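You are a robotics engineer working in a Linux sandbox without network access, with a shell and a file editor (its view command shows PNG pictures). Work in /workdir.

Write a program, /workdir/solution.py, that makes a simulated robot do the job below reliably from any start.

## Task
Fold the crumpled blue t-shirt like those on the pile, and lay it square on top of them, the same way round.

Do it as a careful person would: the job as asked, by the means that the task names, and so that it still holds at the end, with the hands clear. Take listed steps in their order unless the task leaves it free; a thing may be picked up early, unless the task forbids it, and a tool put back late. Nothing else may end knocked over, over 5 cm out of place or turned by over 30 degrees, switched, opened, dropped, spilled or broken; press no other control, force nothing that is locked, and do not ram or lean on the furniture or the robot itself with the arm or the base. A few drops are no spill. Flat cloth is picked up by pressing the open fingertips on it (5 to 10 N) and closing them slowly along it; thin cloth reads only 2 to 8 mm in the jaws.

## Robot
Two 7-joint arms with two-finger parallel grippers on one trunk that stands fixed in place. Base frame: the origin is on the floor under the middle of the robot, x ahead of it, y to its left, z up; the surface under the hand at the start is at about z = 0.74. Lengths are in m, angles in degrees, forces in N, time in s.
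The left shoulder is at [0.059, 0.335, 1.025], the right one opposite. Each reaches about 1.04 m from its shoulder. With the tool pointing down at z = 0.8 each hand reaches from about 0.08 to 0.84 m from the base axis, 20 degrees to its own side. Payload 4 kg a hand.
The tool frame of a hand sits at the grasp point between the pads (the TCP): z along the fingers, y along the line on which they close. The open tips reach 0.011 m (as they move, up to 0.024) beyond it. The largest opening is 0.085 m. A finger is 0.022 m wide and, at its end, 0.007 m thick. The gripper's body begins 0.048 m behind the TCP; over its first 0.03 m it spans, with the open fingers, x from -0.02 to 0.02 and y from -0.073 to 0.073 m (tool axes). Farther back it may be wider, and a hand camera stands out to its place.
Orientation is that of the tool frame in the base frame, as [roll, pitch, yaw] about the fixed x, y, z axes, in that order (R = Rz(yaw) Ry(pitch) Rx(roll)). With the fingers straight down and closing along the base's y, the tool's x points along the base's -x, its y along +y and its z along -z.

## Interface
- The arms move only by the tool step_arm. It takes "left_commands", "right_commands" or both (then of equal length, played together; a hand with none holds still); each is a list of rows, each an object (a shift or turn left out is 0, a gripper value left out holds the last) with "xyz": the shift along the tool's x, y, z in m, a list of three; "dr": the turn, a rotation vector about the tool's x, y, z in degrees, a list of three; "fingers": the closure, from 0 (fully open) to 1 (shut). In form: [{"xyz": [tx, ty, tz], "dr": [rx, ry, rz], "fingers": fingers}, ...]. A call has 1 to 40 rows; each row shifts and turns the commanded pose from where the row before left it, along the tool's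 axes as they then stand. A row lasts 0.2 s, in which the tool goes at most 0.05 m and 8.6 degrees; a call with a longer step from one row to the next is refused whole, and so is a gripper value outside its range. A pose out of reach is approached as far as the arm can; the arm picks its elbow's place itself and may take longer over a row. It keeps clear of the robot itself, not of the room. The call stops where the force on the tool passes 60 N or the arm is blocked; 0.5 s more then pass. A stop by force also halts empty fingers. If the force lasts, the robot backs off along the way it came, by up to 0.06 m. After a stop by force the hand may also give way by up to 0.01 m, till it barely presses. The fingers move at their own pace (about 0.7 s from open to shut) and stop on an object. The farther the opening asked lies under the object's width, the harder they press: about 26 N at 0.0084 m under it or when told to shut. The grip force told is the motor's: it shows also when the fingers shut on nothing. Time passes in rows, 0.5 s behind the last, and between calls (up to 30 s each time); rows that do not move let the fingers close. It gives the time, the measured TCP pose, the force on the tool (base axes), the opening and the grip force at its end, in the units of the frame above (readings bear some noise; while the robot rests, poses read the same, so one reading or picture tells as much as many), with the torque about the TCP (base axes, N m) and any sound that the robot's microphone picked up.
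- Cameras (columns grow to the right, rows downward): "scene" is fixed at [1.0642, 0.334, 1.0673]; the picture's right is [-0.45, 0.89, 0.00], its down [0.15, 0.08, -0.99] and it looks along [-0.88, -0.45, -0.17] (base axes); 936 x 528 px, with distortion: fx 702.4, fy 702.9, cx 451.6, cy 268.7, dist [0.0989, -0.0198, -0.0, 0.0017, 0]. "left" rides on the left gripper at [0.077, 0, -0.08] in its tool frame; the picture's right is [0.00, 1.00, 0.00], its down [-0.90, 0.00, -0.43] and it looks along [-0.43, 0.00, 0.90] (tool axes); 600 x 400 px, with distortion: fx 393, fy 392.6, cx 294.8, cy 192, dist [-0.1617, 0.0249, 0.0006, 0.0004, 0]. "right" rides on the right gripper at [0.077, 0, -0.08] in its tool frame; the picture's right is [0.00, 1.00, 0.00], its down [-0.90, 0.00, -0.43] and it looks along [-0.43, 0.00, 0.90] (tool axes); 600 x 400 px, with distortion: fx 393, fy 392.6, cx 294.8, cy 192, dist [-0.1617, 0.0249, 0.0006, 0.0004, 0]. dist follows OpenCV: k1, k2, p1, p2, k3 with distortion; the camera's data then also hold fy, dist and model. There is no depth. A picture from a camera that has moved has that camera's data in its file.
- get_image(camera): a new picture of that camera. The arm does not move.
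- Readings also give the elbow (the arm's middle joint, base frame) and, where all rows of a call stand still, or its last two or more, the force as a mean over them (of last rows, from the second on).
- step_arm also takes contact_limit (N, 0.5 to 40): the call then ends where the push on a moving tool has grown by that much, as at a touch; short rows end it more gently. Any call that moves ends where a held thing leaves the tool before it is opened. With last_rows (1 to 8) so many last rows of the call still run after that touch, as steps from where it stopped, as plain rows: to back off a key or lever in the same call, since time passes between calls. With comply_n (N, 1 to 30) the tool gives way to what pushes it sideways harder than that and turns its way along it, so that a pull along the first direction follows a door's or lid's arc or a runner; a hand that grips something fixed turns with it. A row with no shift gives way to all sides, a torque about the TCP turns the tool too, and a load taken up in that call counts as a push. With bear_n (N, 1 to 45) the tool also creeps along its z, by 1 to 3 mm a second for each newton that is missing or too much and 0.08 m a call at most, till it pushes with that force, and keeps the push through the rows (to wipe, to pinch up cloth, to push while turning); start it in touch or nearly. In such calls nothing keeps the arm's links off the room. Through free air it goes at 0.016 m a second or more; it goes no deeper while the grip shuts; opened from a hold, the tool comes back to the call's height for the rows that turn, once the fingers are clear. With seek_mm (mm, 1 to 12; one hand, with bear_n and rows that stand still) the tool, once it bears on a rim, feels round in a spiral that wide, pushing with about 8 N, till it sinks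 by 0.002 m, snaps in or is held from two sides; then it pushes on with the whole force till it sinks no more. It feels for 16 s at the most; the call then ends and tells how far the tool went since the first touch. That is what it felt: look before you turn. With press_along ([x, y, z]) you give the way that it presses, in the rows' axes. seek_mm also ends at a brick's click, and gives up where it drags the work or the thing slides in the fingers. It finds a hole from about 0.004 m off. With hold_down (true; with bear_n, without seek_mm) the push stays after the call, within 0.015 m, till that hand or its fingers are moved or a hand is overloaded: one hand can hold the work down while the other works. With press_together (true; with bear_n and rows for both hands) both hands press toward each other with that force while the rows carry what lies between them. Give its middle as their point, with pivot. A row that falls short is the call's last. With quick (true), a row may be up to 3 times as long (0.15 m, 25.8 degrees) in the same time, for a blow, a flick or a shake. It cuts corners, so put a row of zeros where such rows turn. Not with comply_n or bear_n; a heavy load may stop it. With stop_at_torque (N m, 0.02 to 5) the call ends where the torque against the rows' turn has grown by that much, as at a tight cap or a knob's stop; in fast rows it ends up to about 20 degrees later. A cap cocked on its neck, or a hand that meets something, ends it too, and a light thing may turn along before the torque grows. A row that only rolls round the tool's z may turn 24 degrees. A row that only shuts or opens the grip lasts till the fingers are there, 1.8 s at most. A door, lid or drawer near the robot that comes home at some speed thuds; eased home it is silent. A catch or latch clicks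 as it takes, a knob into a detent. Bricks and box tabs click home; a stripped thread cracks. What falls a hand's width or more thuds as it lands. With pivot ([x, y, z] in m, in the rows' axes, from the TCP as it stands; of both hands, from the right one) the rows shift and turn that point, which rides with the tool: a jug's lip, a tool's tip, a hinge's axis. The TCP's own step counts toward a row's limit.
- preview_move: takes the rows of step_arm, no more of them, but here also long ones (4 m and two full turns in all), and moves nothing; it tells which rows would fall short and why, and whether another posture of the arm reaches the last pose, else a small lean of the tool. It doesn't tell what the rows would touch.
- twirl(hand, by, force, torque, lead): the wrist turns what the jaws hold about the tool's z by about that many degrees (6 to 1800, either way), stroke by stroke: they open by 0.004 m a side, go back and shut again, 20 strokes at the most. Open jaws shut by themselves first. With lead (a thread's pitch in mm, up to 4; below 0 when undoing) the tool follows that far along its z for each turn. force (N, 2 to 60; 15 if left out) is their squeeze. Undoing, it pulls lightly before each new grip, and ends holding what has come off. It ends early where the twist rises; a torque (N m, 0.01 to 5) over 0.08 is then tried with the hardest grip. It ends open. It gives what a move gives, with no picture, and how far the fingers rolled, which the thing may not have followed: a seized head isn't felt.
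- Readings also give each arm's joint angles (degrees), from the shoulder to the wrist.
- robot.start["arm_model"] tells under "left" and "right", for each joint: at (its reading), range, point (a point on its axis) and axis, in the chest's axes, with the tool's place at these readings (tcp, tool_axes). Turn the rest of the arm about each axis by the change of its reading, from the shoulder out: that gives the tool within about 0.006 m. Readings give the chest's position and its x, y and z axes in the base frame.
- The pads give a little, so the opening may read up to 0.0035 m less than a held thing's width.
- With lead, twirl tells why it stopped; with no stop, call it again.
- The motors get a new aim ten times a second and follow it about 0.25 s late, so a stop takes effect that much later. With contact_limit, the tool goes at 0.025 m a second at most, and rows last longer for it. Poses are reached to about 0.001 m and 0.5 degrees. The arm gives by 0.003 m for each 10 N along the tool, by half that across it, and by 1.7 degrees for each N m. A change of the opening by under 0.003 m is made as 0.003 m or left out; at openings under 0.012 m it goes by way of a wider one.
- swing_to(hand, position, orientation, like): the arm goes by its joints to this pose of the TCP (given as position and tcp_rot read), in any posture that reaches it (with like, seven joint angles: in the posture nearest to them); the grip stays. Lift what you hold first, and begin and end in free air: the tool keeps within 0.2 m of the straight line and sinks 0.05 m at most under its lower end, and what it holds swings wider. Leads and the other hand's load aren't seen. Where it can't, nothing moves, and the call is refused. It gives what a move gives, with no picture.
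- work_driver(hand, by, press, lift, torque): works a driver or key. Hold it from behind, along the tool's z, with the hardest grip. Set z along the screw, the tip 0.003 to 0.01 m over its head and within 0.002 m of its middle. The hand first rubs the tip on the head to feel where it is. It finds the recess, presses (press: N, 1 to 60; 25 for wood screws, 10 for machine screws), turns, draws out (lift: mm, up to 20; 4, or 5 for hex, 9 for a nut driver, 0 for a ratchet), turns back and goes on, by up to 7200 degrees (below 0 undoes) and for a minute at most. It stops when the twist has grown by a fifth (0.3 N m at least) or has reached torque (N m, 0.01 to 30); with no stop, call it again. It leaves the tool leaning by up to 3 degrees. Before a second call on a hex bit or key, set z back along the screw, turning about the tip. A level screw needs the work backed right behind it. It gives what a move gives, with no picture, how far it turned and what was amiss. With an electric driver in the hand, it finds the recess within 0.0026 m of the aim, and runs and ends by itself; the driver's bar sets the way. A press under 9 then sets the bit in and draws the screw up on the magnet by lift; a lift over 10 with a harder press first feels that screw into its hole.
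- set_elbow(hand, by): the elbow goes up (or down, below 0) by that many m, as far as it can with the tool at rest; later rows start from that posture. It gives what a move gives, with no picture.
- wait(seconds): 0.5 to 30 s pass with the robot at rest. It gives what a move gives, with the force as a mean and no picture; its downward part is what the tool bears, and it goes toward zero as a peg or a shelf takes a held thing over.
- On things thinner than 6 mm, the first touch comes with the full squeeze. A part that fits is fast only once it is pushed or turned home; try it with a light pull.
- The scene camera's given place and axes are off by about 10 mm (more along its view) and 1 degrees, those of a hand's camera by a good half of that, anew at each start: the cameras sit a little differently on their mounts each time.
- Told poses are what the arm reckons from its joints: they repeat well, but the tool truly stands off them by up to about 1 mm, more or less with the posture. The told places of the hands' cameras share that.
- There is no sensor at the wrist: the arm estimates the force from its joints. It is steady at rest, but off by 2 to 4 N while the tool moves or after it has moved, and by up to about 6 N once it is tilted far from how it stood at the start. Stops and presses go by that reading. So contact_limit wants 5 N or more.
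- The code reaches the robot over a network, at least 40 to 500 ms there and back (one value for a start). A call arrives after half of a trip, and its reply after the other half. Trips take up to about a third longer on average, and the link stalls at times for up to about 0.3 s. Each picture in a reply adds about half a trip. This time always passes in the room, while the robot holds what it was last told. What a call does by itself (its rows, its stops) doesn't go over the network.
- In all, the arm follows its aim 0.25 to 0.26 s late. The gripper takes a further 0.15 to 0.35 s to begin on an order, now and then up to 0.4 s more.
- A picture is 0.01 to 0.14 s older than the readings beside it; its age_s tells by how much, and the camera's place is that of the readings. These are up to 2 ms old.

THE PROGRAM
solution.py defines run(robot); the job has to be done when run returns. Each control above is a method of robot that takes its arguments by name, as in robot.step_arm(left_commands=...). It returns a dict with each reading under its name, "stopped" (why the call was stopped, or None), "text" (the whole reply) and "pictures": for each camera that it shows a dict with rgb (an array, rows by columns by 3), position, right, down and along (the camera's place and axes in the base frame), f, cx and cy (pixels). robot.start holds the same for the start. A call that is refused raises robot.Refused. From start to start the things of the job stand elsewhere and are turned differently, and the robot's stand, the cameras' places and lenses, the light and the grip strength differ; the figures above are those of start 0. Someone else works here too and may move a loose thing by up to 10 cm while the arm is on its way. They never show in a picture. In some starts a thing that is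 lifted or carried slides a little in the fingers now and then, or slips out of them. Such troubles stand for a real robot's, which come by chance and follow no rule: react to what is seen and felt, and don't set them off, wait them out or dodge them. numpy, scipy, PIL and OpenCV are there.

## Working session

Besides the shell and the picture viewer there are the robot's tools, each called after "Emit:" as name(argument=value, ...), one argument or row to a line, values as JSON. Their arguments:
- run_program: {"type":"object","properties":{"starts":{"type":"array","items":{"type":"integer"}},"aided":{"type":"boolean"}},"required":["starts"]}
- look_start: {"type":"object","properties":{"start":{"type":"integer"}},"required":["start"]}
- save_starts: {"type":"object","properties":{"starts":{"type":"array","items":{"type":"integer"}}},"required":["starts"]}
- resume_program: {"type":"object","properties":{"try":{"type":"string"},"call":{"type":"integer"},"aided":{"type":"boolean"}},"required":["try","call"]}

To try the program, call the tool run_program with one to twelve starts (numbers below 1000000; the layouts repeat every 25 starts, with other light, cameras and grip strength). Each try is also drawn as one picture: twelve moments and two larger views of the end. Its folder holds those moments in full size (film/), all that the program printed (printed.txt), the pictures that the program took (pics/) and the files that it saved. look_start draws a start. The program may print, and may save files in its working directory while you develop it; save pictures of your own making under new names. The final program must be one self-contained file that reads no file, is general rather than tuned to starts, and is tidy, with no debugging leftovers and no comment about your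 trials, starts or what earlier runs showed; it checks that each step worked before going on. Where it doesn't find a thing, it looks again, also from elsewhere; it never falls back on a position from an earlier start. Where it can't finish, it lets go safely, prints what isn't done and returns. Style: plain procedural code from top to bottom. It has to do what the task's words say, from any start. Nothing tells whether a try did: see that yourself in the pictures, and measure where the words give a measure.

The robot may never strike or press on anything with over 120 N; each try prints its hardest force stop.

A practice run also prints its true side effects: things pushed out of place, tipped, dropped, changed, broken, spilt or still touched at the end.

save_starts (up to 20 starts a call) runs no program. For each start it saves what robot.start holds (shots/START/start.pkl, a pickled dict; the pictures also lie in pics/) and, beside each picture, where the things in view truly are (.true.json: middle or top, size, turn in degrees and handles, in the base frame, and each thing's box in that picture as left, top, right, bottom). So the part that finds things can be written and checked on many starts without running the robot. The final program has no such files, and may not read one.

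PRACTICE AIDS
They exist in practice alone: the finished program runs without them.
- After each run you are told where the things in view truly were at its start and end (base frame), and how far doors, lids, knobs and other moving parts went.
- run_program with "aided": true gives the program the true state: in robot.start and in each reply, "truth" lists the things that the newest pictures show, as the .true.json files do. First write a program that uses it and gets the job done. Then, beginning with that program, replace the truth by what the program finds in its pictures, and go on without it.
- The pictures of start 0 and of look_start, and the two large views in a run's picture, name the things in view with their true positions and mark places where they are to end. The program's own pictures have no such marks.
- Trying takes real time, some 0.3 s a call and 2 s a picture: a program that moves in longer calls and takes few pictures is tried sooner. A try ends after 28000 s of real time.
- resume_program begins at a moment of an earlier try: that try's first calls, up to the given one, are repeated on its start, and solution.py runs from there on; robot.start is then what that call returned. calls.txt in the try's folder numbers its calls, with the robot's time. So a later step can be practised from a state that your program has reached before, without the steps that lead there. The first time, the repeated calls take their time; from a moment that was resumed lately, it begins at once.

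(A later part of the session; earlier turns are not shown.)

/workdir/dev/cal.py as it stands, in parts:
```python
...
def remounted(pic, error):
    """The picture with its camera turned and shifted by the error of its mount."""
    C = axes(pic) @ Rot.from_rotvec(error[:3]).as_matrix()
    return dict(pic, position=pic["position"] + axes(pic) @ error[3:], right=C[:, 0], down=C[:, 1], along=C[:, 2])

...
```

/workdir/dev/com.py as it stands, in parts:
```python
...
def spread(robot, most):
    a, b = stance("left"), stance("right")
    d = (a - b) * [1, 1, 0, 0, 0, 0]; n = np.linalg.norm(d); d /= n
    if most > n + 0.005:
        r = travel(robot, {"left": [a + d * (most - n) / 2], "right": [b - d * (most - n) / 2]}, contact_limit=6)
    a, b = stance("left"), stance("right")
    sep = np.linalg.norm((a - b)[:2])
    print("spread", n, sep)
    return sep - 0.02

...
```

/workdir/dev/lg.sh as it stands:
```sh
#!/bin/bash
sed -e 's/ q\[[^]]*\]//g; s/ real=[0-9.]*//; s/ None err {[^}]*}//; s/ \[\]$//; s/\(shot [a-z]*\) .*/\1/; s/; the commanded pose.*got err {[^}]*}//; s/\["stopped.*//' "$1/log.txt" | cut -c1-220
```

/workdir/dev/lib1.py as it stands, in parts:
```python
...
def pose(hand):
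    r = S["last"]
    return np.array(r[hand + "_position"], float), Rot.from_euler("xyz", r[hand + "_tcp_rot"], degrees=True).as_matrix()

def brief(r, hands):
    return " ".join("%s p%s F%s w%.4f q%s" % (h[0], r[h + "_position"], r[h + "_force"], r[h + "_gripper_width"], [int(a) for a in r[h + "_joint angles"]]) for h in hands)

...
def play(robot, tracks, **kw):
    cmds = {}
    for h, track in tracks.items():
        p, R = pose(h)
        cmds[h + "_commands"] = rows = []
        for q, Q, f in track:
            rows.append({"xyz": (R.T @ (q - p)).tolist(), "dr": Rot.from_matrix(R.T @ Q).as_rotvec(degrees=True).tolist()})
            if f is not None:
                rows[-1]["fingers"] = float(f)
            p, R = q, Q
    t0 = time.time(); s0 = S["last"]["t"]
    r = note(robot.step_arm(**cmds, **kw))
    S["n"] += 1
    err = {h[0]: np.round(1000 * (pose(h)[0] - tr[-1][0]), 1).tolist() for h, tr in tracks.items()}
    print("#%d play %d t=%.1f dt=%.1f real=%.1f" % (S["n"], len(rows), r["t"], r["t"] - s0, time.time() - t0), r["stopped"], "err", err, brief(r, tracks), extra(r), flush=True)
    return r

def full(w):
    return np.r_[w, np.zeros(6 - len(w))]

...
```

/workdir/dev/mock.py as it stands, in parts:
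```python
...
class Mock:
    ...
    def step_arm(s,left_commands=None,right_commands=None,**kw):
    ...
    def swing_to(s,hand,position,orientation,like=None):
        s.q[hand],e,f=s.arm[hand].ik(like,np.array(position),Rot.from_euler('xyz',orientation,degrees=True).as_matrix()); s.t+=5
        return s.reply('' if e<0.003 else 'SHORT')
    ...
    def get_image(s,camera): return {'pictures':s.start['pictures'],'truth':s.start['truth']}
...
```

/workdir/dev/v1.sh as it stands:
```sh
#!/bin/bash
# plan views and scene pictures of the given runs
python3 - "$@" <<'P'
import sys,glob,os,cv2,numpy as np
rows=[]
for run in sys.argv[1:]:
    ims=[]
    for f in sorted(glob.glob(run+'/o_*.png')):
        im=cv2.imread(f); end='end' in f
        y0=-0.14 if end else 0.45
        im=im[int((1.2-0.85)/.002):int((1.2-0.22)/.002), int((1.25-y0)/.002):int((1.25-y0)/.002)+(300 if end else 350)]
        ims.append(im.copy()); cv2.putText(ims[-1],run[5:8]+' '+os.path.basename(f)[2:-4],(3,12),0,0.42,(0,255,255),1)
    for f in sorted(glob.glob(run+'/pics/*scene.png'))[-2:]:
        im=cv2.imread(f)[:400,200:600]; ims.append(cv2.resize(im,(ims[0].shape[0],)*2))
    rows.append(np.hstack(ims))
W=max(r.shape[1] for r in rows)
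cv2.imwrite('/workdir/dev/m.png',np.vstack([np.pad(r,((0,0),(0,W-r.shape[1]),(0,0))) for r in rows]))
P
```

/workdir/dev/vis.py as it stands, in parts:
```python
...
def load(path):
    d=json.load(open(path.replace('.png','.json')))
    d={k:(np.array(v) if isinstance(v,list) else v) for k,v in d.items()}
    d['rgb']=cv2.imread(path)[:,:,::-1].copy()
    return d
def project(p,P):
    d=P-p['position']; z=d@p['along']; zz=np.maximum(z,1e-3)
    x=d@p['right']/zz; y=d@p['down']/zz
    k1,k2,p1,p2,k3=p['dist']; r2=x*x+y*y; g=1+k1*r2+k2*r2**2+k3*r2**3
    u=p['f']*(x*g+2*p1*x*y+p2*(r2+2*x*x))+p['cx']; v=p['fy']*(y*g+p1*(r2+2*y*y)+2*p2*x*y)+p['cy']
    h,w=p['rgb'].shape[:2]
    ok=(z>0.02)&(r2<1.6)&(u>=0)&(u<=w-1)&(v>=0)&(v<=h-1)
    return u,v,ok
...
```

View /workdir/dev/m.png

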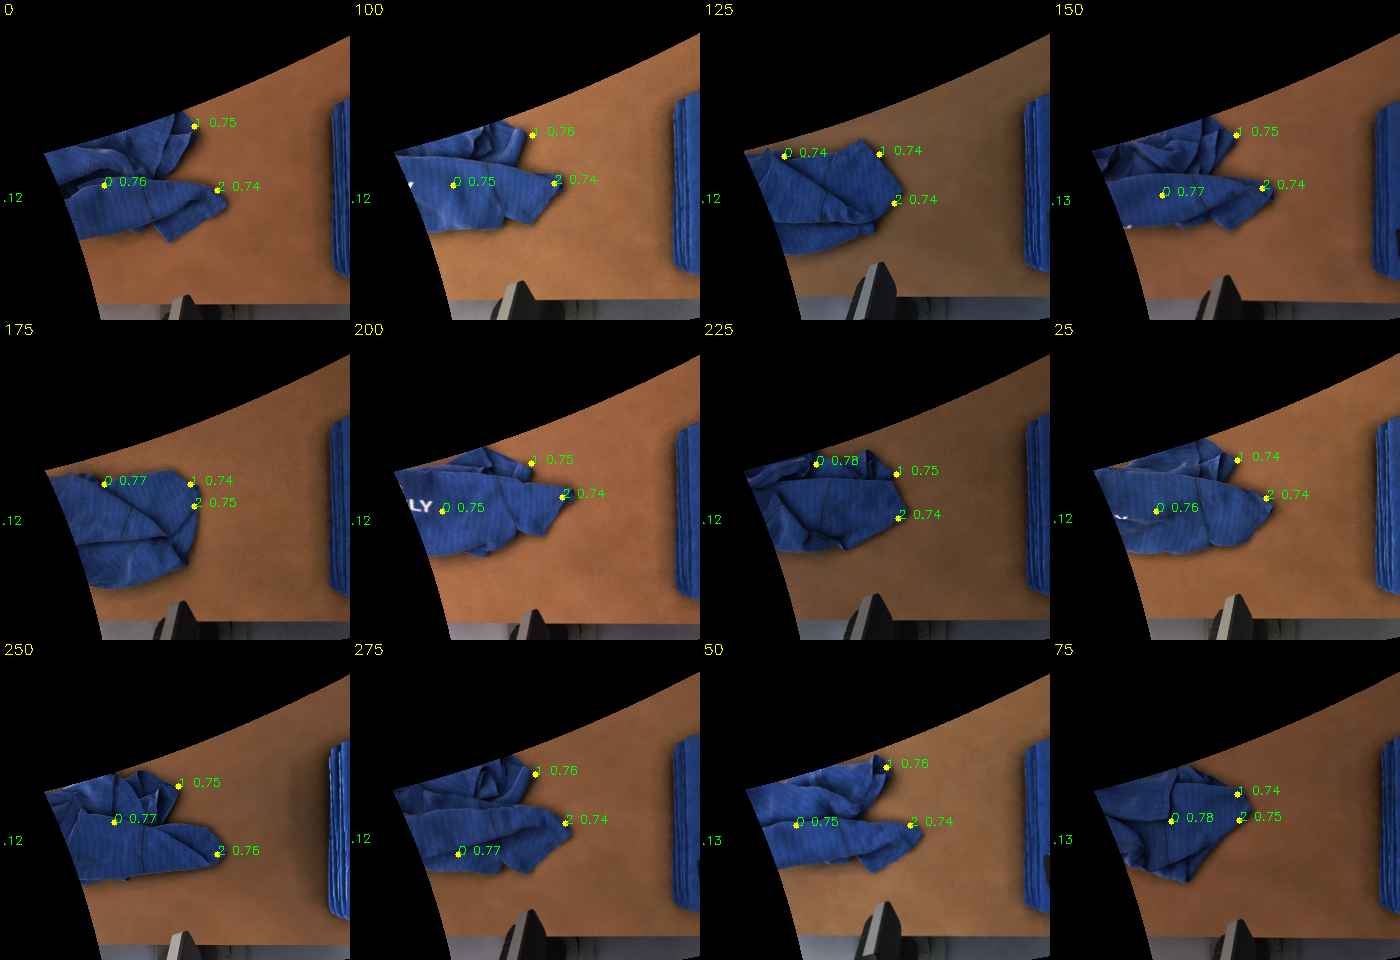

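```bash
cd /workdir; bash dev/v1.sh runs/012_start75 runs/014_start75 runs/015_start75; python3 - <<'P'
import cv2,glob,numpy as np
ims=[]
for f in sorted(glob.glob('/workdir/runs/012_start75/o_*.png'))+sorted(glob.glob('/workdir/runs/014_start75/o_*half.png'))+sorted(glob.glob('/workdir/runs/015_start75/o_*rolled.png')):
    im=cv2.imread(f)[90:520,400:750].copy(); cv2.putText(im,f[-30:],(3,12),0,0.42,(0,255,255),1); ims.append(im)
while len(ims)%4: ims.append(ims[0]*0)
cv2.imwrite('/workdir/dev/m.png',np.vstack([np.hstack(ims[i:i+4]) for i in range(0,len(ims),4)]))
P
bash dev/lg.sh runs/012_start75 | head -42; grep -h stopped runs/0*/log.txt | sed 's/.*\["\(stopped.*\)/\1/' | cut -c1-260 | sort | uniq -c | sort -rn | head -20
```

```text
#1 play 1 t=99.5 dt=1.5 l p[0.5377, 0.2501, 1.3603] F[-2.2, 1.8, 0.9] w0.0853 r p[0.5388, -0.0499, 1.3603] F[-1.2, -1.1, 2.0] w0.0853
#2 shot left
#3 shot right
body 0.001592001746232739 0.6810912456065152 -0.28896777218757663 0.2891517589327017
#4 play 13 t=103.3 dt=3.8 l p[0.4453, 0.3624, 0.772] F[-1.8, -1.6, 1.3] w0.0424
#5 play 7 t=106.7 dt=3.4 l p[0.4475, 0.3612, 0.7686] F[0.6, -4.0, 9.2] w0.0064
#6 play 12 t=109.7 dt=3.0 l p[0.447, 0.1118, 0.7833] F[-0.9, -0.3, 0.2] w0.0052
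#7 play 4 t=111.6 dt=1.9 l p[0.4467, 0.1119, 0.8437] F[-1.3, 0.2, -1.2] w0.0344
#8 play 7 t=113.6 dt=2.0 l p[0.4938, 0.3943, 0.9001] F[-1.8, -1.7, 0.3] w0.0344
#9 play 13 t=117.0 dt=3.4 r p[0.4535, -0.1767, 0.7708] F[-1.9, -0.4, -0.6] w0.0424
#10 play 7 t=119.6 dt=2.6 r p[0.4557, -0.1743, 0.7677] F[0.5, 3.1, 7.5] w0.0036
#11 play 12 t=122.6 dt=3.0 r p[0.4482, 0.074, 0.7826] F[-0.1, 0.4, -0.1] w0.0032
#12 play 4 t=124.5 dt=1.9 r p[0.4485, 0.0738, 0.8422] F[-0.5, 0.0, -1.7] w0.0344
#13 play 7 t=126.6 dt=2.1 r p[0.5029, -0.2067, 0.9003] F[-1.3, 1.0, -0.6] w0.0344
#14 play 11 t=129.6 dt=3.0 l p[0.5386, 0.2509, 1.3593] F[-3.4, 1.0, -1.1] w0.0853 r p[0.5389, -0.0492, 1.36] F[-1.7, -0.2, 1.9] w0.0853
#15 shot left
#16 shot right
#17 play 15 t=134.4 dt=4.8 l p[0.9181, 0.3108, 0.7726] F[-3.1, 0.6, -1.1] w0.0420
#18 play 7 t=141.1 dt=6.7 l p[0.9211, 0.3067, 0.7683] F[-2.5, -3.1, 7.9] w0.0036
#19 play 7 t=143.1 dt=2.0 l p[0.9458, 0.1777, 0.7718] F[-2.0, 1.2, 5.3] w0.0036
#20 play 4 t=145.2 dt=2.1 l p[0.9455, 0.179, 0.8293] F[-1.7, 2.0, -0.7] w0.0336
#21 play 8 t=148.2 dt=3.0 l p[0.6962, 0.3977, 0.9026] F[-1.1, -1.2, 0.7] w0.0336
#22 play 15 t=151.8 dt=3.6 r p[0.9208, -0.1105, 0.7757] F[-1.1, 0.8, 3.2] w0.0424
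#23 play 7 t=155.3 dt=3.5 r p[0.9208, -0.1059, 0.7665] F[-5.2, 2.7, 9.2] w0.0036
#24 play 7 t=157.3 dt=2.0 r p[0.9482, 0.0207, 0.7715] F[-2.9, -2.1, 2.5] w0.0036
#25 play 4 t=159.4 dt=2.1 r p[0.9481, 0.0198, 0.8293] F[-1.9, -1.9, 1.8] w0.0344
#26 play 8 t=161.7 dt=2.3 r p[0.7048, -0.204, 0.899] F[0.7, 0.9, -0.2] w0.0344
#27 play 11 t=165.2 dt=3.5 l p[0.5407, 0.2506, 1.3597] F[-2.1, 0.0, 0.0] w0.0853 r p[0.5403, -0.0505, 1.361] F[-1.1, -1.0, 1.7] w0.0853
#28 shot left
#29 shot right
strip {1: np.float64(0.13691026778216897), -1: np.float64(0.1475814989994169)} 0.6997281980348291 [[126, 127, 126, 128, 132, 133, 134, 135, 136, 137], [140, 141, 142, 145, 146, 149, 148, 147, 148, 147]]
#30 play 16 t=169.5 dt=4.3 l p[0.9373, 0.2221, 0.777] F[-2.2, 1.3, 1.7] w0.0428 r p[0.9375, -0.0306, 0.7748] F[0.1, -1.3, 2.9] w0.0428
#31 play 7 t=173.3 dt=3.8 l p[0.9363, 0.2187, 0.7698] F[-1.9, -1.3, 8.4] w0.0043 r p[0.9376, -0.0278, 0.7663] F[-4.6, -0.4, 8.0] w0.0032
#32 play 25 t=179.1 dt=5.8 l p[0.3714, 0.2129, 0.795] F[-0.5, -4.0, 0.4] w0.0043 r p[0.3737, -0.0409, 0.7897] F[-1.2, 2.7, 2.2] w0.0032
#33 play 4 t=181.6 dt=2.5 l p[0.3712, 0.2139, 0.855] F[-0.7, -0.2, 0.1] w0.0344 r p[0.3748, -0.0425, 0.8494] F[-2.0, 0.2, 1.6] w0.0344
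#34 play 12 t=184.8 dt=3.2 l p[0.5385, 0.2496, 1.3601] F[-2.9, 0.7, -1.5] w0.0853 r p[0.537, -0.0499, 1.3606] F[-1.8, -0.8, 1.2] w0.0853
#35 shot left
#36 shot right
half 0.32143938535330735 {1: np.float64(0.13488339740964478), -1: np.float64(0.15720913326890676)}
#37 play 14 t=188.9 dt=4.1 l p[0.604, 0.2066, 0.7711] F[-2.0, 0.9, 1.1] w0.0517 r p[0.6082, -0.036, 0.7704] F[0.0, 1.4, 0.3] w0.0512
#38 play 7 t=191.7 dt=2.8 l p[0.6074, 0.2052, 0.7717] F[0.4, -2.3, 8.9] w0.0036 r p[0.6066, -0.0331, 0.7714] F[-5.3, -0.3, 10.4] w0.0080
#39 play 13 t=194.9 dt=3.2 l p[0.4064, 0.2045, 1.2141] F[-0.8, 0.3, -1.0] w0.0036 r p[0.4069, -0.0334, 1.2127] F[-0.6, -0.7, -0.9] w0.0076
      2 stopped in row 4 (right hand): the force on the tool changed by as much as was asked; the commanded pose now lies on the row's line, as far along as the tool got"]
      2 stopped in row 2 (right hand): the force on the tool changed by as much as was asked; the commanded pose now lies on the row's line, as far along as the tool got"]
      2 stopped in row 1 (right hand): the force on the tool changed by as much as was asked; the commanded pose now lies on the row's line, as far along as the tool got"]
      2 stopped in row 1 (left hand): the force on the tool changed by as much as was asked; the commanded pose now lies on the row's line, as far along as the tool got"]
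      1 stopped in row 4 (left hand): the force on the tool changed by as much as was asked; the commanded pose now lies on the row's line, as far along as the tool got"]
      1 stopped in row 2 (left hand): the force on the tool changed by as much as was asked; the commanded pose now lies on the row's line, as far along as the tool got"]
      1 #52 play 39 t=174.2 dt=5.4 real=79.0 stopped in row 24 (left hand): the arm was blocked (hand on the other arm); the commanded pose is now the measured one err {'l': [-165.7, 5.8, 128.4], 'r': [-184.8, 3.2, 131.1]} l p[0.4786, 0.3166, 0.9392] F[1.1, -1.9, 0.8]
      1 #50 play 18 t=151.6 dt=7.1 real=8.5 stopped in row 16 (right hand): the arm was blocked (hand on the other arm); the commanded pose is now the measured one err {'l': [-4.9, 7.2, 90.7], 'r': [-19.8, -23.3, 80.0]} l p[0.918, 0.2852, 0.8781] F[0.6, 2.0, 0.3] w0.0
      1 #45 play 5 t=156.6 dt=1.5 real=11.8 stopped in row 4 (right hand): the held thing left the tool; the commanded pose is now the measured one err {'r': [23.4, 30.7, 31.2]} r p[0.591, 0.1137, 0.81] F[0.1, 0.0, -0.4] w0.0000 q[24, 63, -40, 57, 41, 61, -20] ['stopp
      1 #44 play 10 t=159.7 dt=2.9 real=2.7 stopped in row 7 (right hand): the held thing left the tool; the commanded pose is now the measured one err {'r': [7.1, 3.3, -11.8]} r p[0.7597, 0.1062, 0.7665] F[1.3, 1.2, -0.2] w0.0296 q[23, 77, -38, 33, 44, 53, -14] ['sto
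      1 #40 play 10 t=149.9 dt=5.3 real=3.6 stopped in row 9 (right hand): the held thing left the tool; the commanded pose is now the measured one err {'r': [0.8, -0.5, -9.8]} r p[0.3067, 0.2846, 0.7641] F[1.9, -1.3, 1.9] w0.0000 q[56, 68, -35, 50, 35, 69, -84] ['sto
      1 #34 play 28 t=125.6 dt=4.8 real=50.3 stopped in row 20 (left hand): the held thing left the tool; the commanded pose is now the measured one err {'l': [-176.9, 64.4, 150.6]} l p[0.808, -0.2119, 0.9291] F[-0.1, -0.5, -0.1] w0.0000 q[36, 66, 1, 32, -2, 33, -34] 
      1 #31 play 7 t=120.4 dt=2.7 real=20.8 stopped in row 1 (left hand): the force on the tool passed its limit at 60 N (the readings are from after the stop); the commanded pose is now the measured one err {'l': [-0.4, 6.1, -80.2], 'r': [-2.2, -4.2, -73.1]} l p[0.76
      1 #30 play 22 t=117.7 dt=1.9 real=10.9 stopped in row 6 (left hand): the arm was blocked; the commanded pose is now the measured one err {'l': [467.2, -76.0, 520.4], 'r': [459.3, 35.9, 507.3]} l p[0.7662, 0.324, 1.3054] F[2.5, -14.0, -0.8] w0.0033 q[-22, 33, -34
      1 #28 play 25 t=115.8 dt=7.1 real=64.3 stopped in row 25 (left hand): the arm was blocked; the commanded pose is now the measured one err {'l': [-2.2, -54.3, -1.2], 'r': [-14.2, 56.5, -10.7]} l p[0.8468, 0.3457, 1.4088] F[2.3, -14.5, -1.4] w0.0033 q[-25, 35, -42
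      1 #28 play 25 t=114.6 dt=6.9 real=66.0 stopped in row 25 (right hand): the force on the tool passed its limit at 60 N (the readings are from after the stop); the commanded pose is now the measured one err {'l': [-2.0, -62.7, 1.6], 'r': [-1.7, 62.4, -12.2]} l p[0
      1 #27 play 26 t=174.3 dt=1.5 real=7.5 stopped in row 3 (right hand): the held thing left the tool; the commanded pose is now the measured one err {'l': [534.2, 11.2, 36.3], 'r': [543.6, 11.6, 41.7]} l p[0.9015, 0.2288, 0.8328] F[-1.9, -1.0, -0.5] w0.0028 q[5, 63
      1 #23 play 35 t=84.0 dt=4.8 real=59.1 stopped in row 17 (left hand): the arm was blocked; the commanded pose is now the measured one err {'l': [570.8, 0.4, 362.5], 'r': [538.0, -0.2, 516.1]} l p[0.8998, 0.29, 1.1375] F[0.8, 0.1, -4.8] w0.0020 q[1, 49, -3, 30, 2,
      1 #20 play 19 t=91.0 dt=2.0 real=27.1 stopped in row 3 (right hand): the held thing left the tool; the commanded pose is now the measured one err {'l': [-401.1, 155.0, -512.7], 'r': [-124.1, 264.3, -515.5]} l p[0.5379, 0.4276, 0.8773] F[-1.1, 0.6, -0.2] w0.0028 
      1 #20 play 19 t=82.9 dt=2.1 real=28.3 stopped in row 4 (right hand): the held thing left the tool; the commanded pose is now the measured one err {'l': [-402.7, 124.7, -454.4], 'r': [-156.5, 224.0, -455.4]} l p[0.5363, 0.3979, 0.9356] F[-0.7, -1.3, -0.5] w0.0025
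```

View /workdir/dev/m.png

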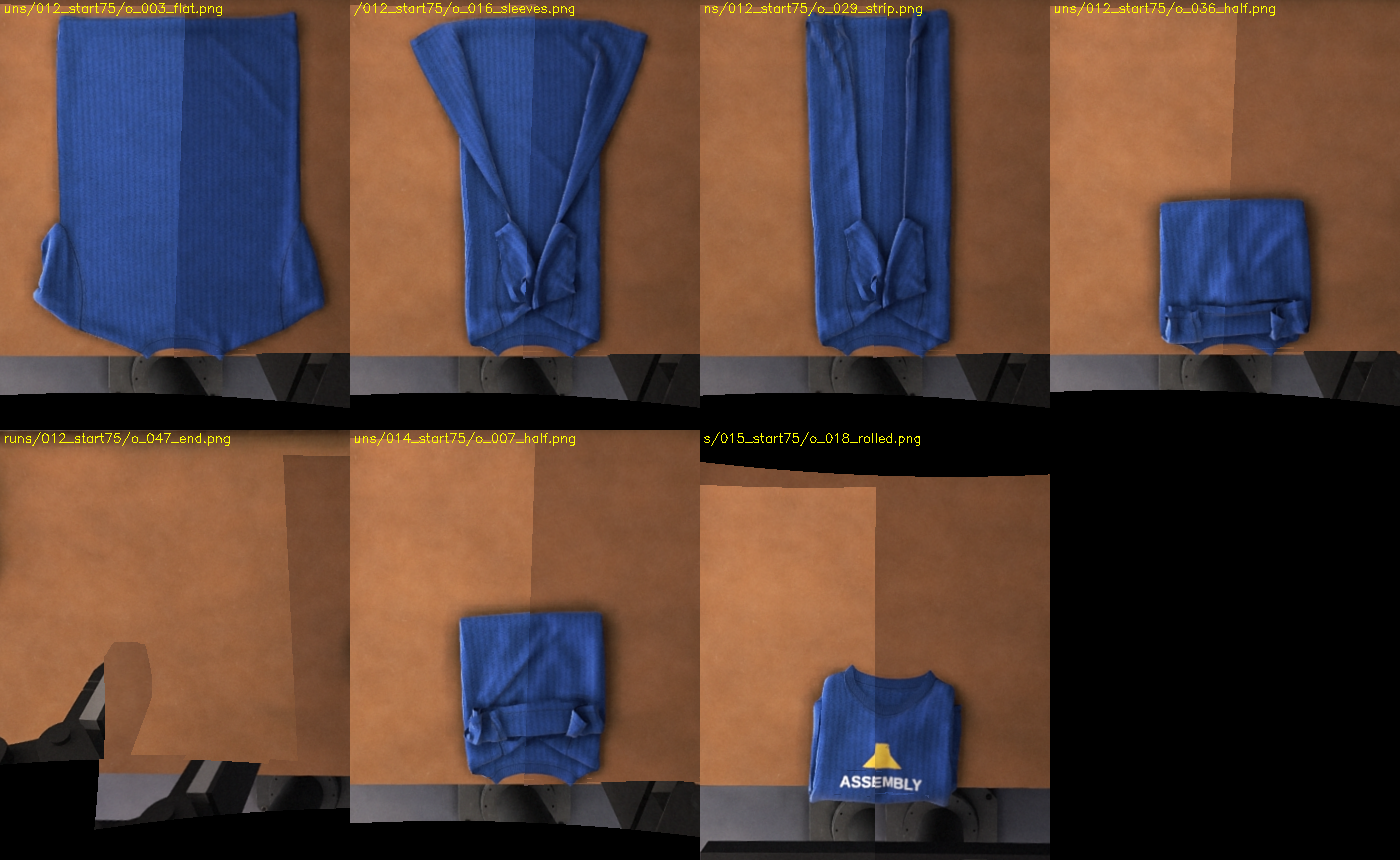

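```bash
cd /workdir; cat > dev/main.py <<'P'
"""Spreads the crumpled t-shirt out, folds it like those on the pile and lays it on them.

A stance of a hand is [x, y, z, yaw, tilt to +x, tilt to +y]; with all angles 0 the fingers point down.
A frame on the table is [x, y, angle]; places in it are given as (along, across), across being to the left.
"""
import cv2
import numpy as np
from scipy import ndimage
from scipy.optimize import least_squares
from scipy.spatial.transform import Rotation

HANDS = ("left", "right")
SIDE = {"left": 1, "right": -1}
OTHER = {"left": "right", "right": "left"}
SHOULDER = {"left": np.array([0.059, 0.335, 1.025]), "right": np.array([0.059, -0.335, 1.025])}
UPPER_ARM, FOREARM, HAND = 0.421, 0.314, 0.31
FAR_REACH = 0.945
UP = np.array([0, 0, 1.0, 0, 0, 0])
TABLE = 0.74
HELD = 0.0015
PATIENCE = 1200

# The flat shirt, along from the tips of its collar and across from its middle.
LENGTH, HALF_WIDTH = 0.685, 0.236
SLEEVE_TIP = (0.162, 0.354)
SHOULDER_LINE = ((0.033, 0.13), (0.06, 0.19))
LOGO_ALONG = 0.188

CELL = 0.002
GRID = np.dstack(np.meshgrid(np.arange(1.2, 0.05, -CELL), np.arange(1.25, -1.15, -CELL), indexing="ij"))

TUNE = dict(hem=0.122, wipe=0.04, sleeve_yaw=0, sleeve_wipe=0.0, inset=0.035, taut=0.0)

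readings = {}
mounts = {hand: np.zeros(6) for hand in HANDS}


class Setback(Exception):
    """A step did not work."""


# Frames

def place(frame, along, across):
    c, s = np.cos(np.radians(frame[2])), np.sin(np.radians(frame[2]))
    return np.stack([frame[0] + c * along - s * across, frame[1] + s * along + c * across], axis=-1)


def measure(frame, points):
    c, s = np.cos(np.radians(frame[2])), np.sin(np.radians(frame[2]))
    x, y = points[..., 0] - frame[0], points[..., 1] - frame[1]
    return c * x + s * y, c * y - s * x


def bearing(vector):
    return np.degrees(np.arctan2(vector[1], vector[0]))


def distance(a, b):
    return np.linalg.norm(np.asarray(a)[..., :2] - np.asarray(b)[..., :2], axis=-1)


def beyond(pile, points):
    """How far points lie outside the pile's outline (below 0: inside)."""
    along, across = measure(pile["frame"], points)
    return np.maximum(np.abs(along) - pile["length"] / 2, np.abs(across) - pile["width"] / 2)


# Moving the arms

def pose(hand):
    turn = Rotation.from_euler("xyz", readings[hand + "_tcp_rot"], degrees=True)
    return np.array(readings[hand + "_position"], float), turn.as_matrix()


def attitude(yaw, tilt_x, tilt_y):
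    turn = Rotation.from_rotvec([tilt_y, -tilt_x, 0], degrees=True) * Rotation.from_euler("z", yaw, degrees=True)
    return turn.as_matrix() @ np.diag([1.0, -1.0, -1.0])


def stance(hand):
    position, axes = pose(hand)
    lean = np.hypot(axes[0, 2], axes[1, 2])
    tilt = axes[:2, 2] / max(lean, 1e-9) * np.degrees(np.arctan2(lean, -axes[2, 2]))
    rest = attitude(0, *tilt).T @ axes
    return np.r_[position, bearing([rest[0, 0], -rest[1, 0]]), tilt]


def fingertips(hand):
    position, axes = pose(hand)
    return position + 0.022 * axes[:, 2]


def holds(hand):
    return HELD <= readings[hand + "_gripper_width"] < 0.02


def within_reach(hand, wanted):
    """The stance, tilted toward or away from the shoulder as the arm needs, and by how much it still misses."""
    wanted = np.r_[wanted, np.zeros(6 - len(wanted))]
    arm = wanted[:3] - SHOULDER[hand]
    added = np.arange(-50, 121, 0.5)
    tilt = wanted[4:] + added[:, None] * arm[:2] / np.linalg.norm(arm[:2])
    lean = np.radians(np.linalg.norm(tilt, axis=1)) + 1e-9
    fingers = np.column_stack([np.radians(tilt) * (np.sin(lean) / lean)[:, None], -np.cos(lean)])
    wrist = arm - HAND * fingers
    span = np.linalg.norm(wrist, axis=1)
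    outward = wrist / span[:, None]
    upward = np.array([0, 0, 1.0]) - outward * outward[:, 2:]
    upward /= np.linalg.norm(upward, axis=1)[:, None]
    forearm = np.arccos(np.clip((span ** 2 + FOREARM ** 2 - UPPER_ARM ** 2) / (2 * span * FOREARM), -1, 1))
    bend = np.degrees(np.arctan2(-(fingers * upward).sum(1), (fingers * outward).sum(1)) - forearm)
    too_flat = np.degrees(lean) - 55 - 350 * max(wanted[2] - TABLE - 0.04, 0)
    miss = (np.maximum(span - 0.71, 0) + np.maximum(0.28 - span, 0)
            + 0.005 * np.maximum(np.abs(bend - 59) - 47, 0) + 0.02 * np.maximum(too_flat, 0))
    best = np.argmin(3000 * miss + np.abs(added))
    return np.r_[wanted[:4], tilt[best]], miss[best]


def play(robot, tracks, **options):
    """Runs each hand's track of (position, axes, closure) in one call and tells why it stopped, if it did."""
    commands = {}
    for hand, track in tracks.items():
        position, axes = pose(hand)
        rows = commands[hand + "_commands"] = []
        for next_position, next_axes, closure in track:
            rows.append({"xyz": (axes.T @ (next_position - position)).tolist(),
                         "dr": Rotation.from_matrix(axes.T @ next_axes).as_rotvec(degrees=True).tolist()})
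            if closure is not None:
                rows[-1]["fingers"] = closure
            position, axes = next_position, next_axes
    try:
        readings.update(robot.step_arm(**commands, **options))
    except robot.Refused as refusal:
        raise Setback(f"a move was refused: {refusal}")
    return readings["stopped"]


def travel(robot, ways, step=0.048, closure=None, **options):
    """Moves the hands together through their lists of stances, by at most `step` a row (one value, or one a leg)."""
    legs = len(next(iter(ways.values())))
    marks = np.linspace(0, legs, 30 * legs + 1)
    paths, rows = {}, 0
    for hand, way in ways.items():
        corners = np.vstack([stance(hand)] + [np.r_[goal, np.zeros(6 - len(goal))] for goal in way])
        path = np.column_stack([np.interp(marks, np.arange(legs + 1), column) for column in corners.T])
        path = paths[hand] = np.vstack([path[0]] + [within_reach(hand, goal)[0] for goal in path[1:]])
        turns = Rotation.from_matrix([attitude(*goal[3:]) for goal in path])
        shifts = np.linalg.norm(np.diff(path[:, :3], axis=0), axis=1) / np.repeat(np.broadcast_to(step, legs), 30)
        rows = np.maximum(rows, np.maximum(shifts, np.degrees((turns[:-1].inv() * turns[1:]).magnitude()) / 8))
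    clock = np.r_[0, np.cumsum(rows + 1e-6)]
    ticks = np.linspace(0, clock[-1], int(clock[-1]) + 2)
    tracks = {}
    for hand, path in paths.items():
        goals = np.column_stack([np.interp(ticks, clock, column) for column in path.T])
        tracks[hand] = [(goal[:3], attitude(*goal[3:]), closure) for goal in goals]
    for first in range(1, len(ticks), 39):
        stopped = play(robot, {hand: track[max(first - 1, 1):first + 39] for hand, track in tracks.items()}, **options)
        if stopped and "contact_limit" in options:
            return
        if stopped and closure is None:
            raise Setback(stopped)
        if stopped:
            break
    if any(np.linalg.norm(pose(hand)[0] - path[-1, :3]) > 0.04 for hand, path in paths.items()):
        raise Setback("a hand did not get to its place")


def face_forward(robot):
    """Swings each arm in front of its shoulder, with the hand's camera on the far side of the fingers."""
    for hand in sorted(HANDS, key=lambda hand: SIDE[hand] * stance(hand)[1]):
        for height in (1.1, 1.2, 1.0):
            try:
                readings.update(robot.swing_to(hand=hand, position=[0.45, SHOULDER[hand][1], height],
                                               orientation=[180, 0, 0], like=[0, 8, 0, 93, 0, 79, 0]))
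                break
            except robot.Refused:
                continue


def release(robot, hands, onward=(0.0, 0.0), rise=0.06, closure=0.6):
    """Opens the fingers, strokes on by `onward` to lay the loose end flat, and rises."""
    shifts = [np.zeros(3)]
    if np.any(onward):
        shifts += [np.r_[onward, 0] * k / 3 for k in (1, 2, 3)]
    shifts += [np.r_[onward, rise * k / 3] for k in (1, 2, 3)]
    for _ in range(2):
        if not play(robot, {hand: [(pose(hand)[0] + shift, pose(hand)[1], closure) for shift in shifts] for hand in hands}):
            return


def pinch(robot, spots, toward, closure=0.5, press=8, height=TABLE):
    """Takes up the cloth at each hand's (place, yaw); a hand that misses tries again a little nearer to `toward`."""
    for hover in (0.08, 0.02, 0.02):
        ways = {}
        for hand, (spot, yaw) in spots.items():
            goal = within_reach(hand, [*spot, height + 0.035, yaw])[0]
            lean = np.hypot(*goal[4:])
            if lean > 6 and abs(yaw) < 45:
                goal[3] = bearing(spot - SHOULDER[hand][:2])
            goal[:3] = np.r_[spot, height + 0.009 + 0.011 * np.sin(np.radians(lean))] - 0.022 * attitude(*goal[3:])[:, 2]
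            ways[hand] = [goal + hover * UP, goal]
        travel(robot, ways, closure=closure)
        down = -np.mean([pose(hand)[1][2] for hand in spots], axis=0)
        play(robot, {hand: [(*pose(hand), amount) for amount in [closure] * 5 + [1.0] * 2] for hand in spots},
             bear_n=press, press_along=(down / np.linalg.norm(down)).tolist())
        spots = {hand: (spot + 0.008 * (toward - spot) / distance(toward, spot), yaw)
                 for hand, (spot, yaw) in spots.items() if not holds(hand)}
        if not spots:
            return
        release(robot, spots, rise=0.02, closure=closure)
    raise Setback("the fingers found no cloth")


def carry(robot, ways, step=0.048):
    """Travels with cloth in the hands and checks that it is still there."""
    travel(robot, ways, step)
    if not all(holds(hand) for hand in ways):
        raise Setback("the cloth slipped out of the fingers")


def carry_over(robot, goals, lift):
    """Carries the pinched cloth in an arch to each hand's goal, ending `lift` higher than it began."""
    ways = {}
    for hand, goal in goals.items():
        shift = np.r_[goal - fingertips(hand)[:2], 0, 0, 0, 0]
        ways[hand] = [stance(hand) + k * shift + UP * (0.4 * np.linalg.norm(shift) * np.sin(np.pi * k) ** 0.9 + k * lift)
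                      for k in (0.1, 0.3, 0.5, 0.7, 0.9, 0.9999)]
    carry(robot, ways, 0.03)


def abreast(frame, gap, stops, yaw=0):
    """Ways for both hands, `gap` apart across the frame, through stops given as (along, z)."""
    return {hand: [[*place(frame, along, SIDE[hand] * gap / 2), z, frame[2] + SIDE[hand] * yaw] for along, z in stops]
            for hand in HANDS}


def hand_gap():
    return distance(fingertips("left"), fingertips("right"))


# Pictures as maps of the table

def camera_axes(picture):
    return np.column_stack([picture["right"], picture["down"], picture["along"]])


def remounted(picture, error):
    """The picture with its camera turned and shifted by the error of its mount."""
    axes = camera_axes(picture) @ Rotation.from_rotvec(error[:3]).as_matrix()
    return dict(picture, position=picture["position"] + camera_axes(picture) @ error[3:],
                right=axes[:, 0], down=axes[:, 1], along=axes[:, 2])


def take_picture(robot, hand):
    return dict(robot.get_image(camera=hand)["pictures"][hand], hand=hand)


def rectified(picture, z):
    """The picture as a map of the level plane at z, with where it is seen and the picture's row of each cell."""
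    picture = remounted(picture, mounts[picture["hand"]])
    rays = (np.dstack([GRID, np.full(GRID.shape[:2], z)]) - picture["position"]) @ camera_axes(picture)
    x, y = np.moveaxis(rays[..., :2] / np.maximum(rays[..., 2:], 1e-3), 2, 0)
    k1, k2, p1, p2, k3 = picture["dist"]
    r2 = x * x + y * y
    radial = 1 + r2 * (k1 + r2 * (k2 + r2 * k3))
    u = picture["f"] * (x * radial + 2 * p1 * x * y + p2 * (r2 + 2 * x * x)) + picture["cx"]
    v = picture["fy"] * (y * radial + p1 * (r2 + 2 * y * y) + 2 * p2 * x * y) + picture["cy"]
    rows, columns = picture["rgb"].shape[:2]
    seen = (rays[..., 2] > 0.02) & (r2 < 1.6) & (u >= 0) & (u <= columns - 1) & (v >= 0) & (v <= rows - 1)
    image = cv2.remap(picture["rgb"].astype(np.float32), u.astype(np.float32), v.astype(np.float32), cv2.INTER_LINEAR)
    return image * seen[..., None], seen, v / rows


def blueness(image):
    image = cv2.GaussianBlur(image, (0, 0), 0.8)
    return (image[..., 2] - image[..., 0]) / (image[..., 2] + image[..., 0] + 30)


def morph(mask, operation, cells):
    disk = cv2.getStructuringElement(cv2.MORPH_ELLIPSE, (cells, cells))
    return cv2.morphologyEx(mask.astype(np.uint8), operation, disk) > 0


def plan_view(pictures, z):
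    """One map from several pictures: each cell from the nearest camera whose own fingers don't hide it."""
    plan, best = np.zeros(GRID.shape[:2] + (3,), np.float32), np.full(GRID.shape[:2], np.inf)
    for picture in pictures:
        image, seen, row = rectified(picture, z)
        fingers = morph(morph((np.abs(blueness(image)) < 0.15) & (row > 0.55), cv2.MORPH_OPEN, 7), cv2.MORPH_DILATE, 15)
        cost = distance(GRID, picture["position"]) / (picture["position"][2] - z) + 3 * fingers
        use = seen & (cost < best)
        plan[use], best[use] = image[use], cost[use]
    return plan


def cloth_mask(image):
    blue = blueness(image)
    mask = (blue > 0.05) & morph(blue > 0.25, cv2.MORPH_DILATE, 5)
    return ndimage.binary_fill_holes(morph(mask, cv2.MORPH_OPEN, 3))


def largest(mask):
    labels, count = ndimage.label(mask)
    return labels == 1 + np.argmax(np.bincount(labels.ravel())[1:]) if count else mask


def outline(mask):
    contour = max(cv2.findContours(mask.astype(np.uint8), cv2.RETR_EXTERNAL, cv2.CHAIN_APPROX_NONE)[0], key=cv2.contourArea)
    return GRID[contour[:, 0, 1], contour[:, 0, 0]]


def find_print(image, mask):
    """The frame of the shirt's print, at the yellow logo and pointing to the collar, or None."""
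    inner = morph(mask, cv2.MORPH_ERODE, 9)
    blue = blueness(image)
    logo = largest(inner & (blue < -0.1) & (image[..., 1] > 0.7 * image[..., 0]))
    if logo.sum() * CELL ** 2 < 0.001:
        return None
    middle = GRID[logo].mean(0)
    text = inner & (blue < 0.2) & ~morph(logo, cv2.MORPH_DILATE, 7) & (distance(GRID, middle) < 0.13)
    text &= image[..., 1] > 0.6 * np.median(image[..., 1][logo])
    if text.sum() * CELL ** 2 < 0.0003:
        return None
    points = GRID[text] - GRID[text].mean(0)
    normal = np.linalg.eigh(points.T @ points)[1][:, 0]
    return np.r_[middle, bearing(normal * np.sign(normal @ (middle - GRID[text].mean(0))))]


# The cameras' mounts, from the grain of the table as seen from several places

def grain(picture):
    image, seen, _ = rectified(picture, TABLE)
    bare = morph(seen & (blueness(image) < -0.12), cv2.MORPH_ERODE, 27).astype(np.float32)
    light = np.log(image.sum(2) + 20) * bare
    fine, coarse = [cv2.GaussianBlur(light, (0, 0), size) / (cv2.GaussianBlur(bare, (0, 0), size) + 1e-6) for size in (1.5, 5)]
    return np.clip(fine - coarse, -0.02, 0.02) * bare, bare


def grain_matches(first, second, half=24, search=22):
    """Pairs of places at which two maps show the same patch of grain."""
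    shared = cv2.blur(first[1] * second[1], (2 * half, 2 * half))
    wide, found = half + search, []
    for r in range(wide, GRID.shape[0] - wide, half):
        for c in range(wide, GRID.shape[1] - wide, half):
            if shared[r, c] > 0.7:
                score = cv2.matchTemplate(second[0][r - wide:r + wide + 1, c - wide:c + wide + 1],
                                          first[0][r - half:r + half + 1, c - half:c + half + 1], cv2.TM_CCOEFF_NORMED)
                peak = np.maximum(score - 0.9 * score.max(), 0)
                if score.max() > 0.35 and ndimage.label(peak)[1] == 1:
                    found.append([GRID[r, c], GRID[r, c] - CELL * (np.array(ndimage.center_of_mass(peak)) - search)])
    return np.reshape(found, (-1, 2, 2))


def calibrate(pictures):
    mounts.update({hand: np.zeros(6) for hand in HANDS})
    grains = [grain(picture) for picture in pictures]
    pairs = [(i, j, grain_matches(grains[i], grains[j])) for i in range(len(pictures)) for j in range(i)]
    usual = np.tile([0.006] * 3 + [0.004] * 3, 2)

    def truly(picture, places, errors):
        true = remounted(picture, errors.reshape(2, 6)[HANDS.index(picture["hand"])])
        rays = np.column_stack([places, np.full(len(places), TABLE)]) - picture["position"]
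        rays = rays @ camera_axes(picture) @ camera_axes(true).T
        return true["position"][:2] + rays[:, :2] * (TABLE - true["position"][2]) / rays[:, 2:]

    def misfit(errors):
        gaps = [truly(pictures[i], found[:, 0], errors) - truly(pictures[j], found[:, 1], errors) for i, j, found in pairs]
        return np.r_[errors / usual / 2, np.concatenate(gaps).ravel() / 0.003]

    errors = np.zeros(12)
    for loss in ("soft_l1", "cauchy"):
        errors = least_squares(misfit, errors, loss=loss, x_scale=usual).x
    mounts.update(zip(HANDS, errors.reshape(2, 6)))


# Finding the table, the pile and the shirt

def lookout(hand, x, y):
    """The stance from which a hand's camera looks down on (x, y), or as near to it as is easy."""
    return [x, SIDE[hand] * max(SIDE[hand] * y, -0.1), 1.36, 0, 30]


def overview(robot, x, left, right):
    ways = {hand: [stance(hand) + UP * max(0.95 - stance(hand)[2], 0), lookout(hand, x, y)]
            for hand, y in zip(HANDS, (left, right))}
    travel(robot, ways, closure=0.0)
    return [take_picture(robot, hand) for hand in HANDS]


def pile_outline(picture, top):
    """The pile as a picture from right above shows it, or None."""
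    image = rectified(picture, top)[0]
    mask = morph(cloth_mask(image), cv2.MORPH_OPEN, 31)
    for _ in range(3):
        blob = largest(mask)
        mark = find_print(image, blob)
        if mark is not None:
            middle, sides, angle = cv2.minAreaRect(outline(blob).astype(np.float32))
            quarters = round((mark[2] - angle) / 90)
            length, width = np.roll(sides, quarters)
            if blob.sum() * CELL ** 2 > 0.92 * length * width:
                return {"frame": np.r_[middle, angle + 90 * quarters], "length": length, "width": width, "top": top, "print": mark}
        mask &= ~blob
    return None


def look_at_pile(robot, spot):
    return overview(robot, spot[0], spot[1] + 0.3, spot[1])


def refind_pile(robot, pile):
    """Measures the pile anew, from above where it was last or else from around there."""
    for shift in (0.0, -0.1, 0.1):
        found = pile_outline(look_at_pile(robot, pile["frame"][:2] + [0, shift])[1], pile["top"])
        if found:
            pile.update(found)
            return
    raise Setback("the pile is not to be seen")


def logo_height(pictures, near):
    """The height at which the cameras' lines of sight to the logo meet, or None."""
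    rows, sums = [], []
    for picture in pictures:
        image = rectified(picture, TABLE)[0]
        mark = find_print(image, cloth_mask(image) & (distance(GRID, near) < 0.2))
        if mark is not None:
            eye = remounted(picture, mounts[picture["hand"]])["position"]
            slope = (eye[:2] - mark[:2]) / (eye[2] - TABLE)
            rows.append(np.column_stack([np.eye(2), -slope]))
            sums.append(mark[:2])
    if len(rows) < 2 or np.ptp([row[1, 2] for row in rows]) < 0.2:
        return None
    return TABLE + np.linalg.lstsq(np.vstack(rows), np.concatenate(sums), rcond=None)[0][2]


def table_edges(pictures, pile):
    """The front and back of the table, and how far it is free to the right and left behind the pile."""
    image = plan_view(pictures, TABLE)
    blue = blueness(image)
    top = largest(morph((blue < np.median(blue[blue < -0.12]) / 2) | cloth_mask(image), cv2.MORPH_OPEN, 5))
    x, y = GRID[:, 0, 0], GRID[0, :, 1]
    rows = top[:, np.abs(y - pile["frame"][1] - 0.3) < 0.4].mean(1) > 0.5
    front, back = x[rows].min(), x[rows].max()
    blocked = top[(x > pile["frame"][0] + pile["length"] / 2) & (x < back - 0.05)].mean(0) < 0.8
    return {"front": front, "back": back, "right": y[blocked & (y < pile["frame"][1])].max(),
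            "left": y[blocked & (y > pile["frame"][1])].min()}


def survey(robot):
    """Finds the pile and the table's edges, and calibrates the hands' cameras on the way."""
    pictures = [dict(robot.start["pictures"][hand], hand=hand) for hand in HANDS]
    middle = (stance("left")[1] + stance("right")[1]) / 2
    face_forward(robot)
    for x, y in ((0.5, middle), (0.55, middle - 0.3), (0.55, middle + 0.3), (0.45, 0.0)):
        pictures += overview(robot, x, max(y + 0.2, 0.1), min(y - 0.15, 0.0))
        image = plan_view(pictures[-2:], TABLE + 0.05)
        mark = find_print(image, cloth_mask(image))
        if mark is None:
            continue
        pictures += look_at_pile(robot, mark[:2])
        calibrate(pictures)
        top = logo_height(pictures[2:], mark[:2])
        pile = top and pile_outline(pictures[-1], top)
        if pile:
            return table_edges(pictures[2:], pile), pile
    raise Setback("the pile is not to be seen")


def shirt_view(pictures, table, pile, z=TABLE + 0.005):
    """The loose shirt in a map of the table: its mask, outline, middle and print."""
    image = plan_view(pictures, z)
    mask = cloth_mask(image) & (beyond(pile, GRID) > 0.015)
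    for picture in pictures:
        eye = picture["position"]
        mask &= beyond(pile, eye[:2] + (GRID - eye[:2]) * (eye[2] - pile["top"]) / (eye[2] - z)) > 0.015
    mask = largest(mask & (GRID[..., 0] > table["front"] - 0.06) & (GRID[..., 0] < table["back"] + 0.03))
    if mask.sum() * CELL ** 2 < 0.004:
        return None
    return {"mask": mask, "outline": outline(mask), "middle": GRID[mask].mean(0), "print": find_print(image, mask)}


def look_at_shirt(robot, table, pile, lane, z=TABLE + 0.005):
    for shift in (0.0, 0.3, -0.3, -0.6):
        y = lane[1] + shift
        view = shirt_view(overview(robot, table["front"] + 0.24, y + 0.15, y - 0.15), table, pile, z)
        if view:
            return view
    raise Setback("the shirt is not to be seen")


def inside(view, point, depth=0.02):
    """The place `depth` inside the cloth from a point of its outline."""
    middle = GRID[view["mask"] & (distance(GRID, point) < 0.05)].mean(0)
    return point + depth * (middle - point) / max(distance(middle, point), 1e-6)


def side_edge(view, frame, hand, along):
    """How far the cloth reaches to a hand's side of the frame at `along`."""
    t, s = measure(frame, view["outline"])
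    return np.max(SIDE[hand] * s[np.abs(t - along) < 0.008], initial=0.0)


def ends(view, frame, across):
    """Where the cloth begins and ends along the frame at `across`."""
    t, s = measure(frame, view["outline"])
    t = t[np.abs(s - across) < 0.008]
    return (t.min(), t.max()) if len(t) else (0.0, 0.0)


def tip_near(view, guess=None):
    """The point of the outline that sticks out farthest, near the guess if the cloth is there."""
    points = view["outline"]
    points = points[distance(points, SHOULDER["left"]) < max(FAR_REACH, distance(points, SHOULDER["left"]).min() + 0.02)]
    if guess is not None and distance(points, guess).min() < 0.1:
        points = points[distance(points, guess) < distance(points, guess).min() + 0.06]
    return points[np.argmax(distance(points, view["middle"]))]


def hem_frame(view):
    """The shirt's frame if its hem lies open on the far side, else None."""
    points = view["outline"]
    left, right = [points[np.argmax(points @ [1, SIDE[hand]])] for hand in HANDS]
    if abs(distance(left, right) - 2 * HALF_WIDTH) > 0.04:
        return None
    frame = np.r_[(left + right) / 2, bearing(left - right) - 90]
    depths = np.linspace(-0.04, -0.2, 6)
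    widths = np.array([[side_edge(view, frame, hand, depth) for depth in depths] for hand in HANDS])
    hem = np.array([ends(view, frame, across)[1] for across in np.linspace(-0.18, 0.18, 7)])
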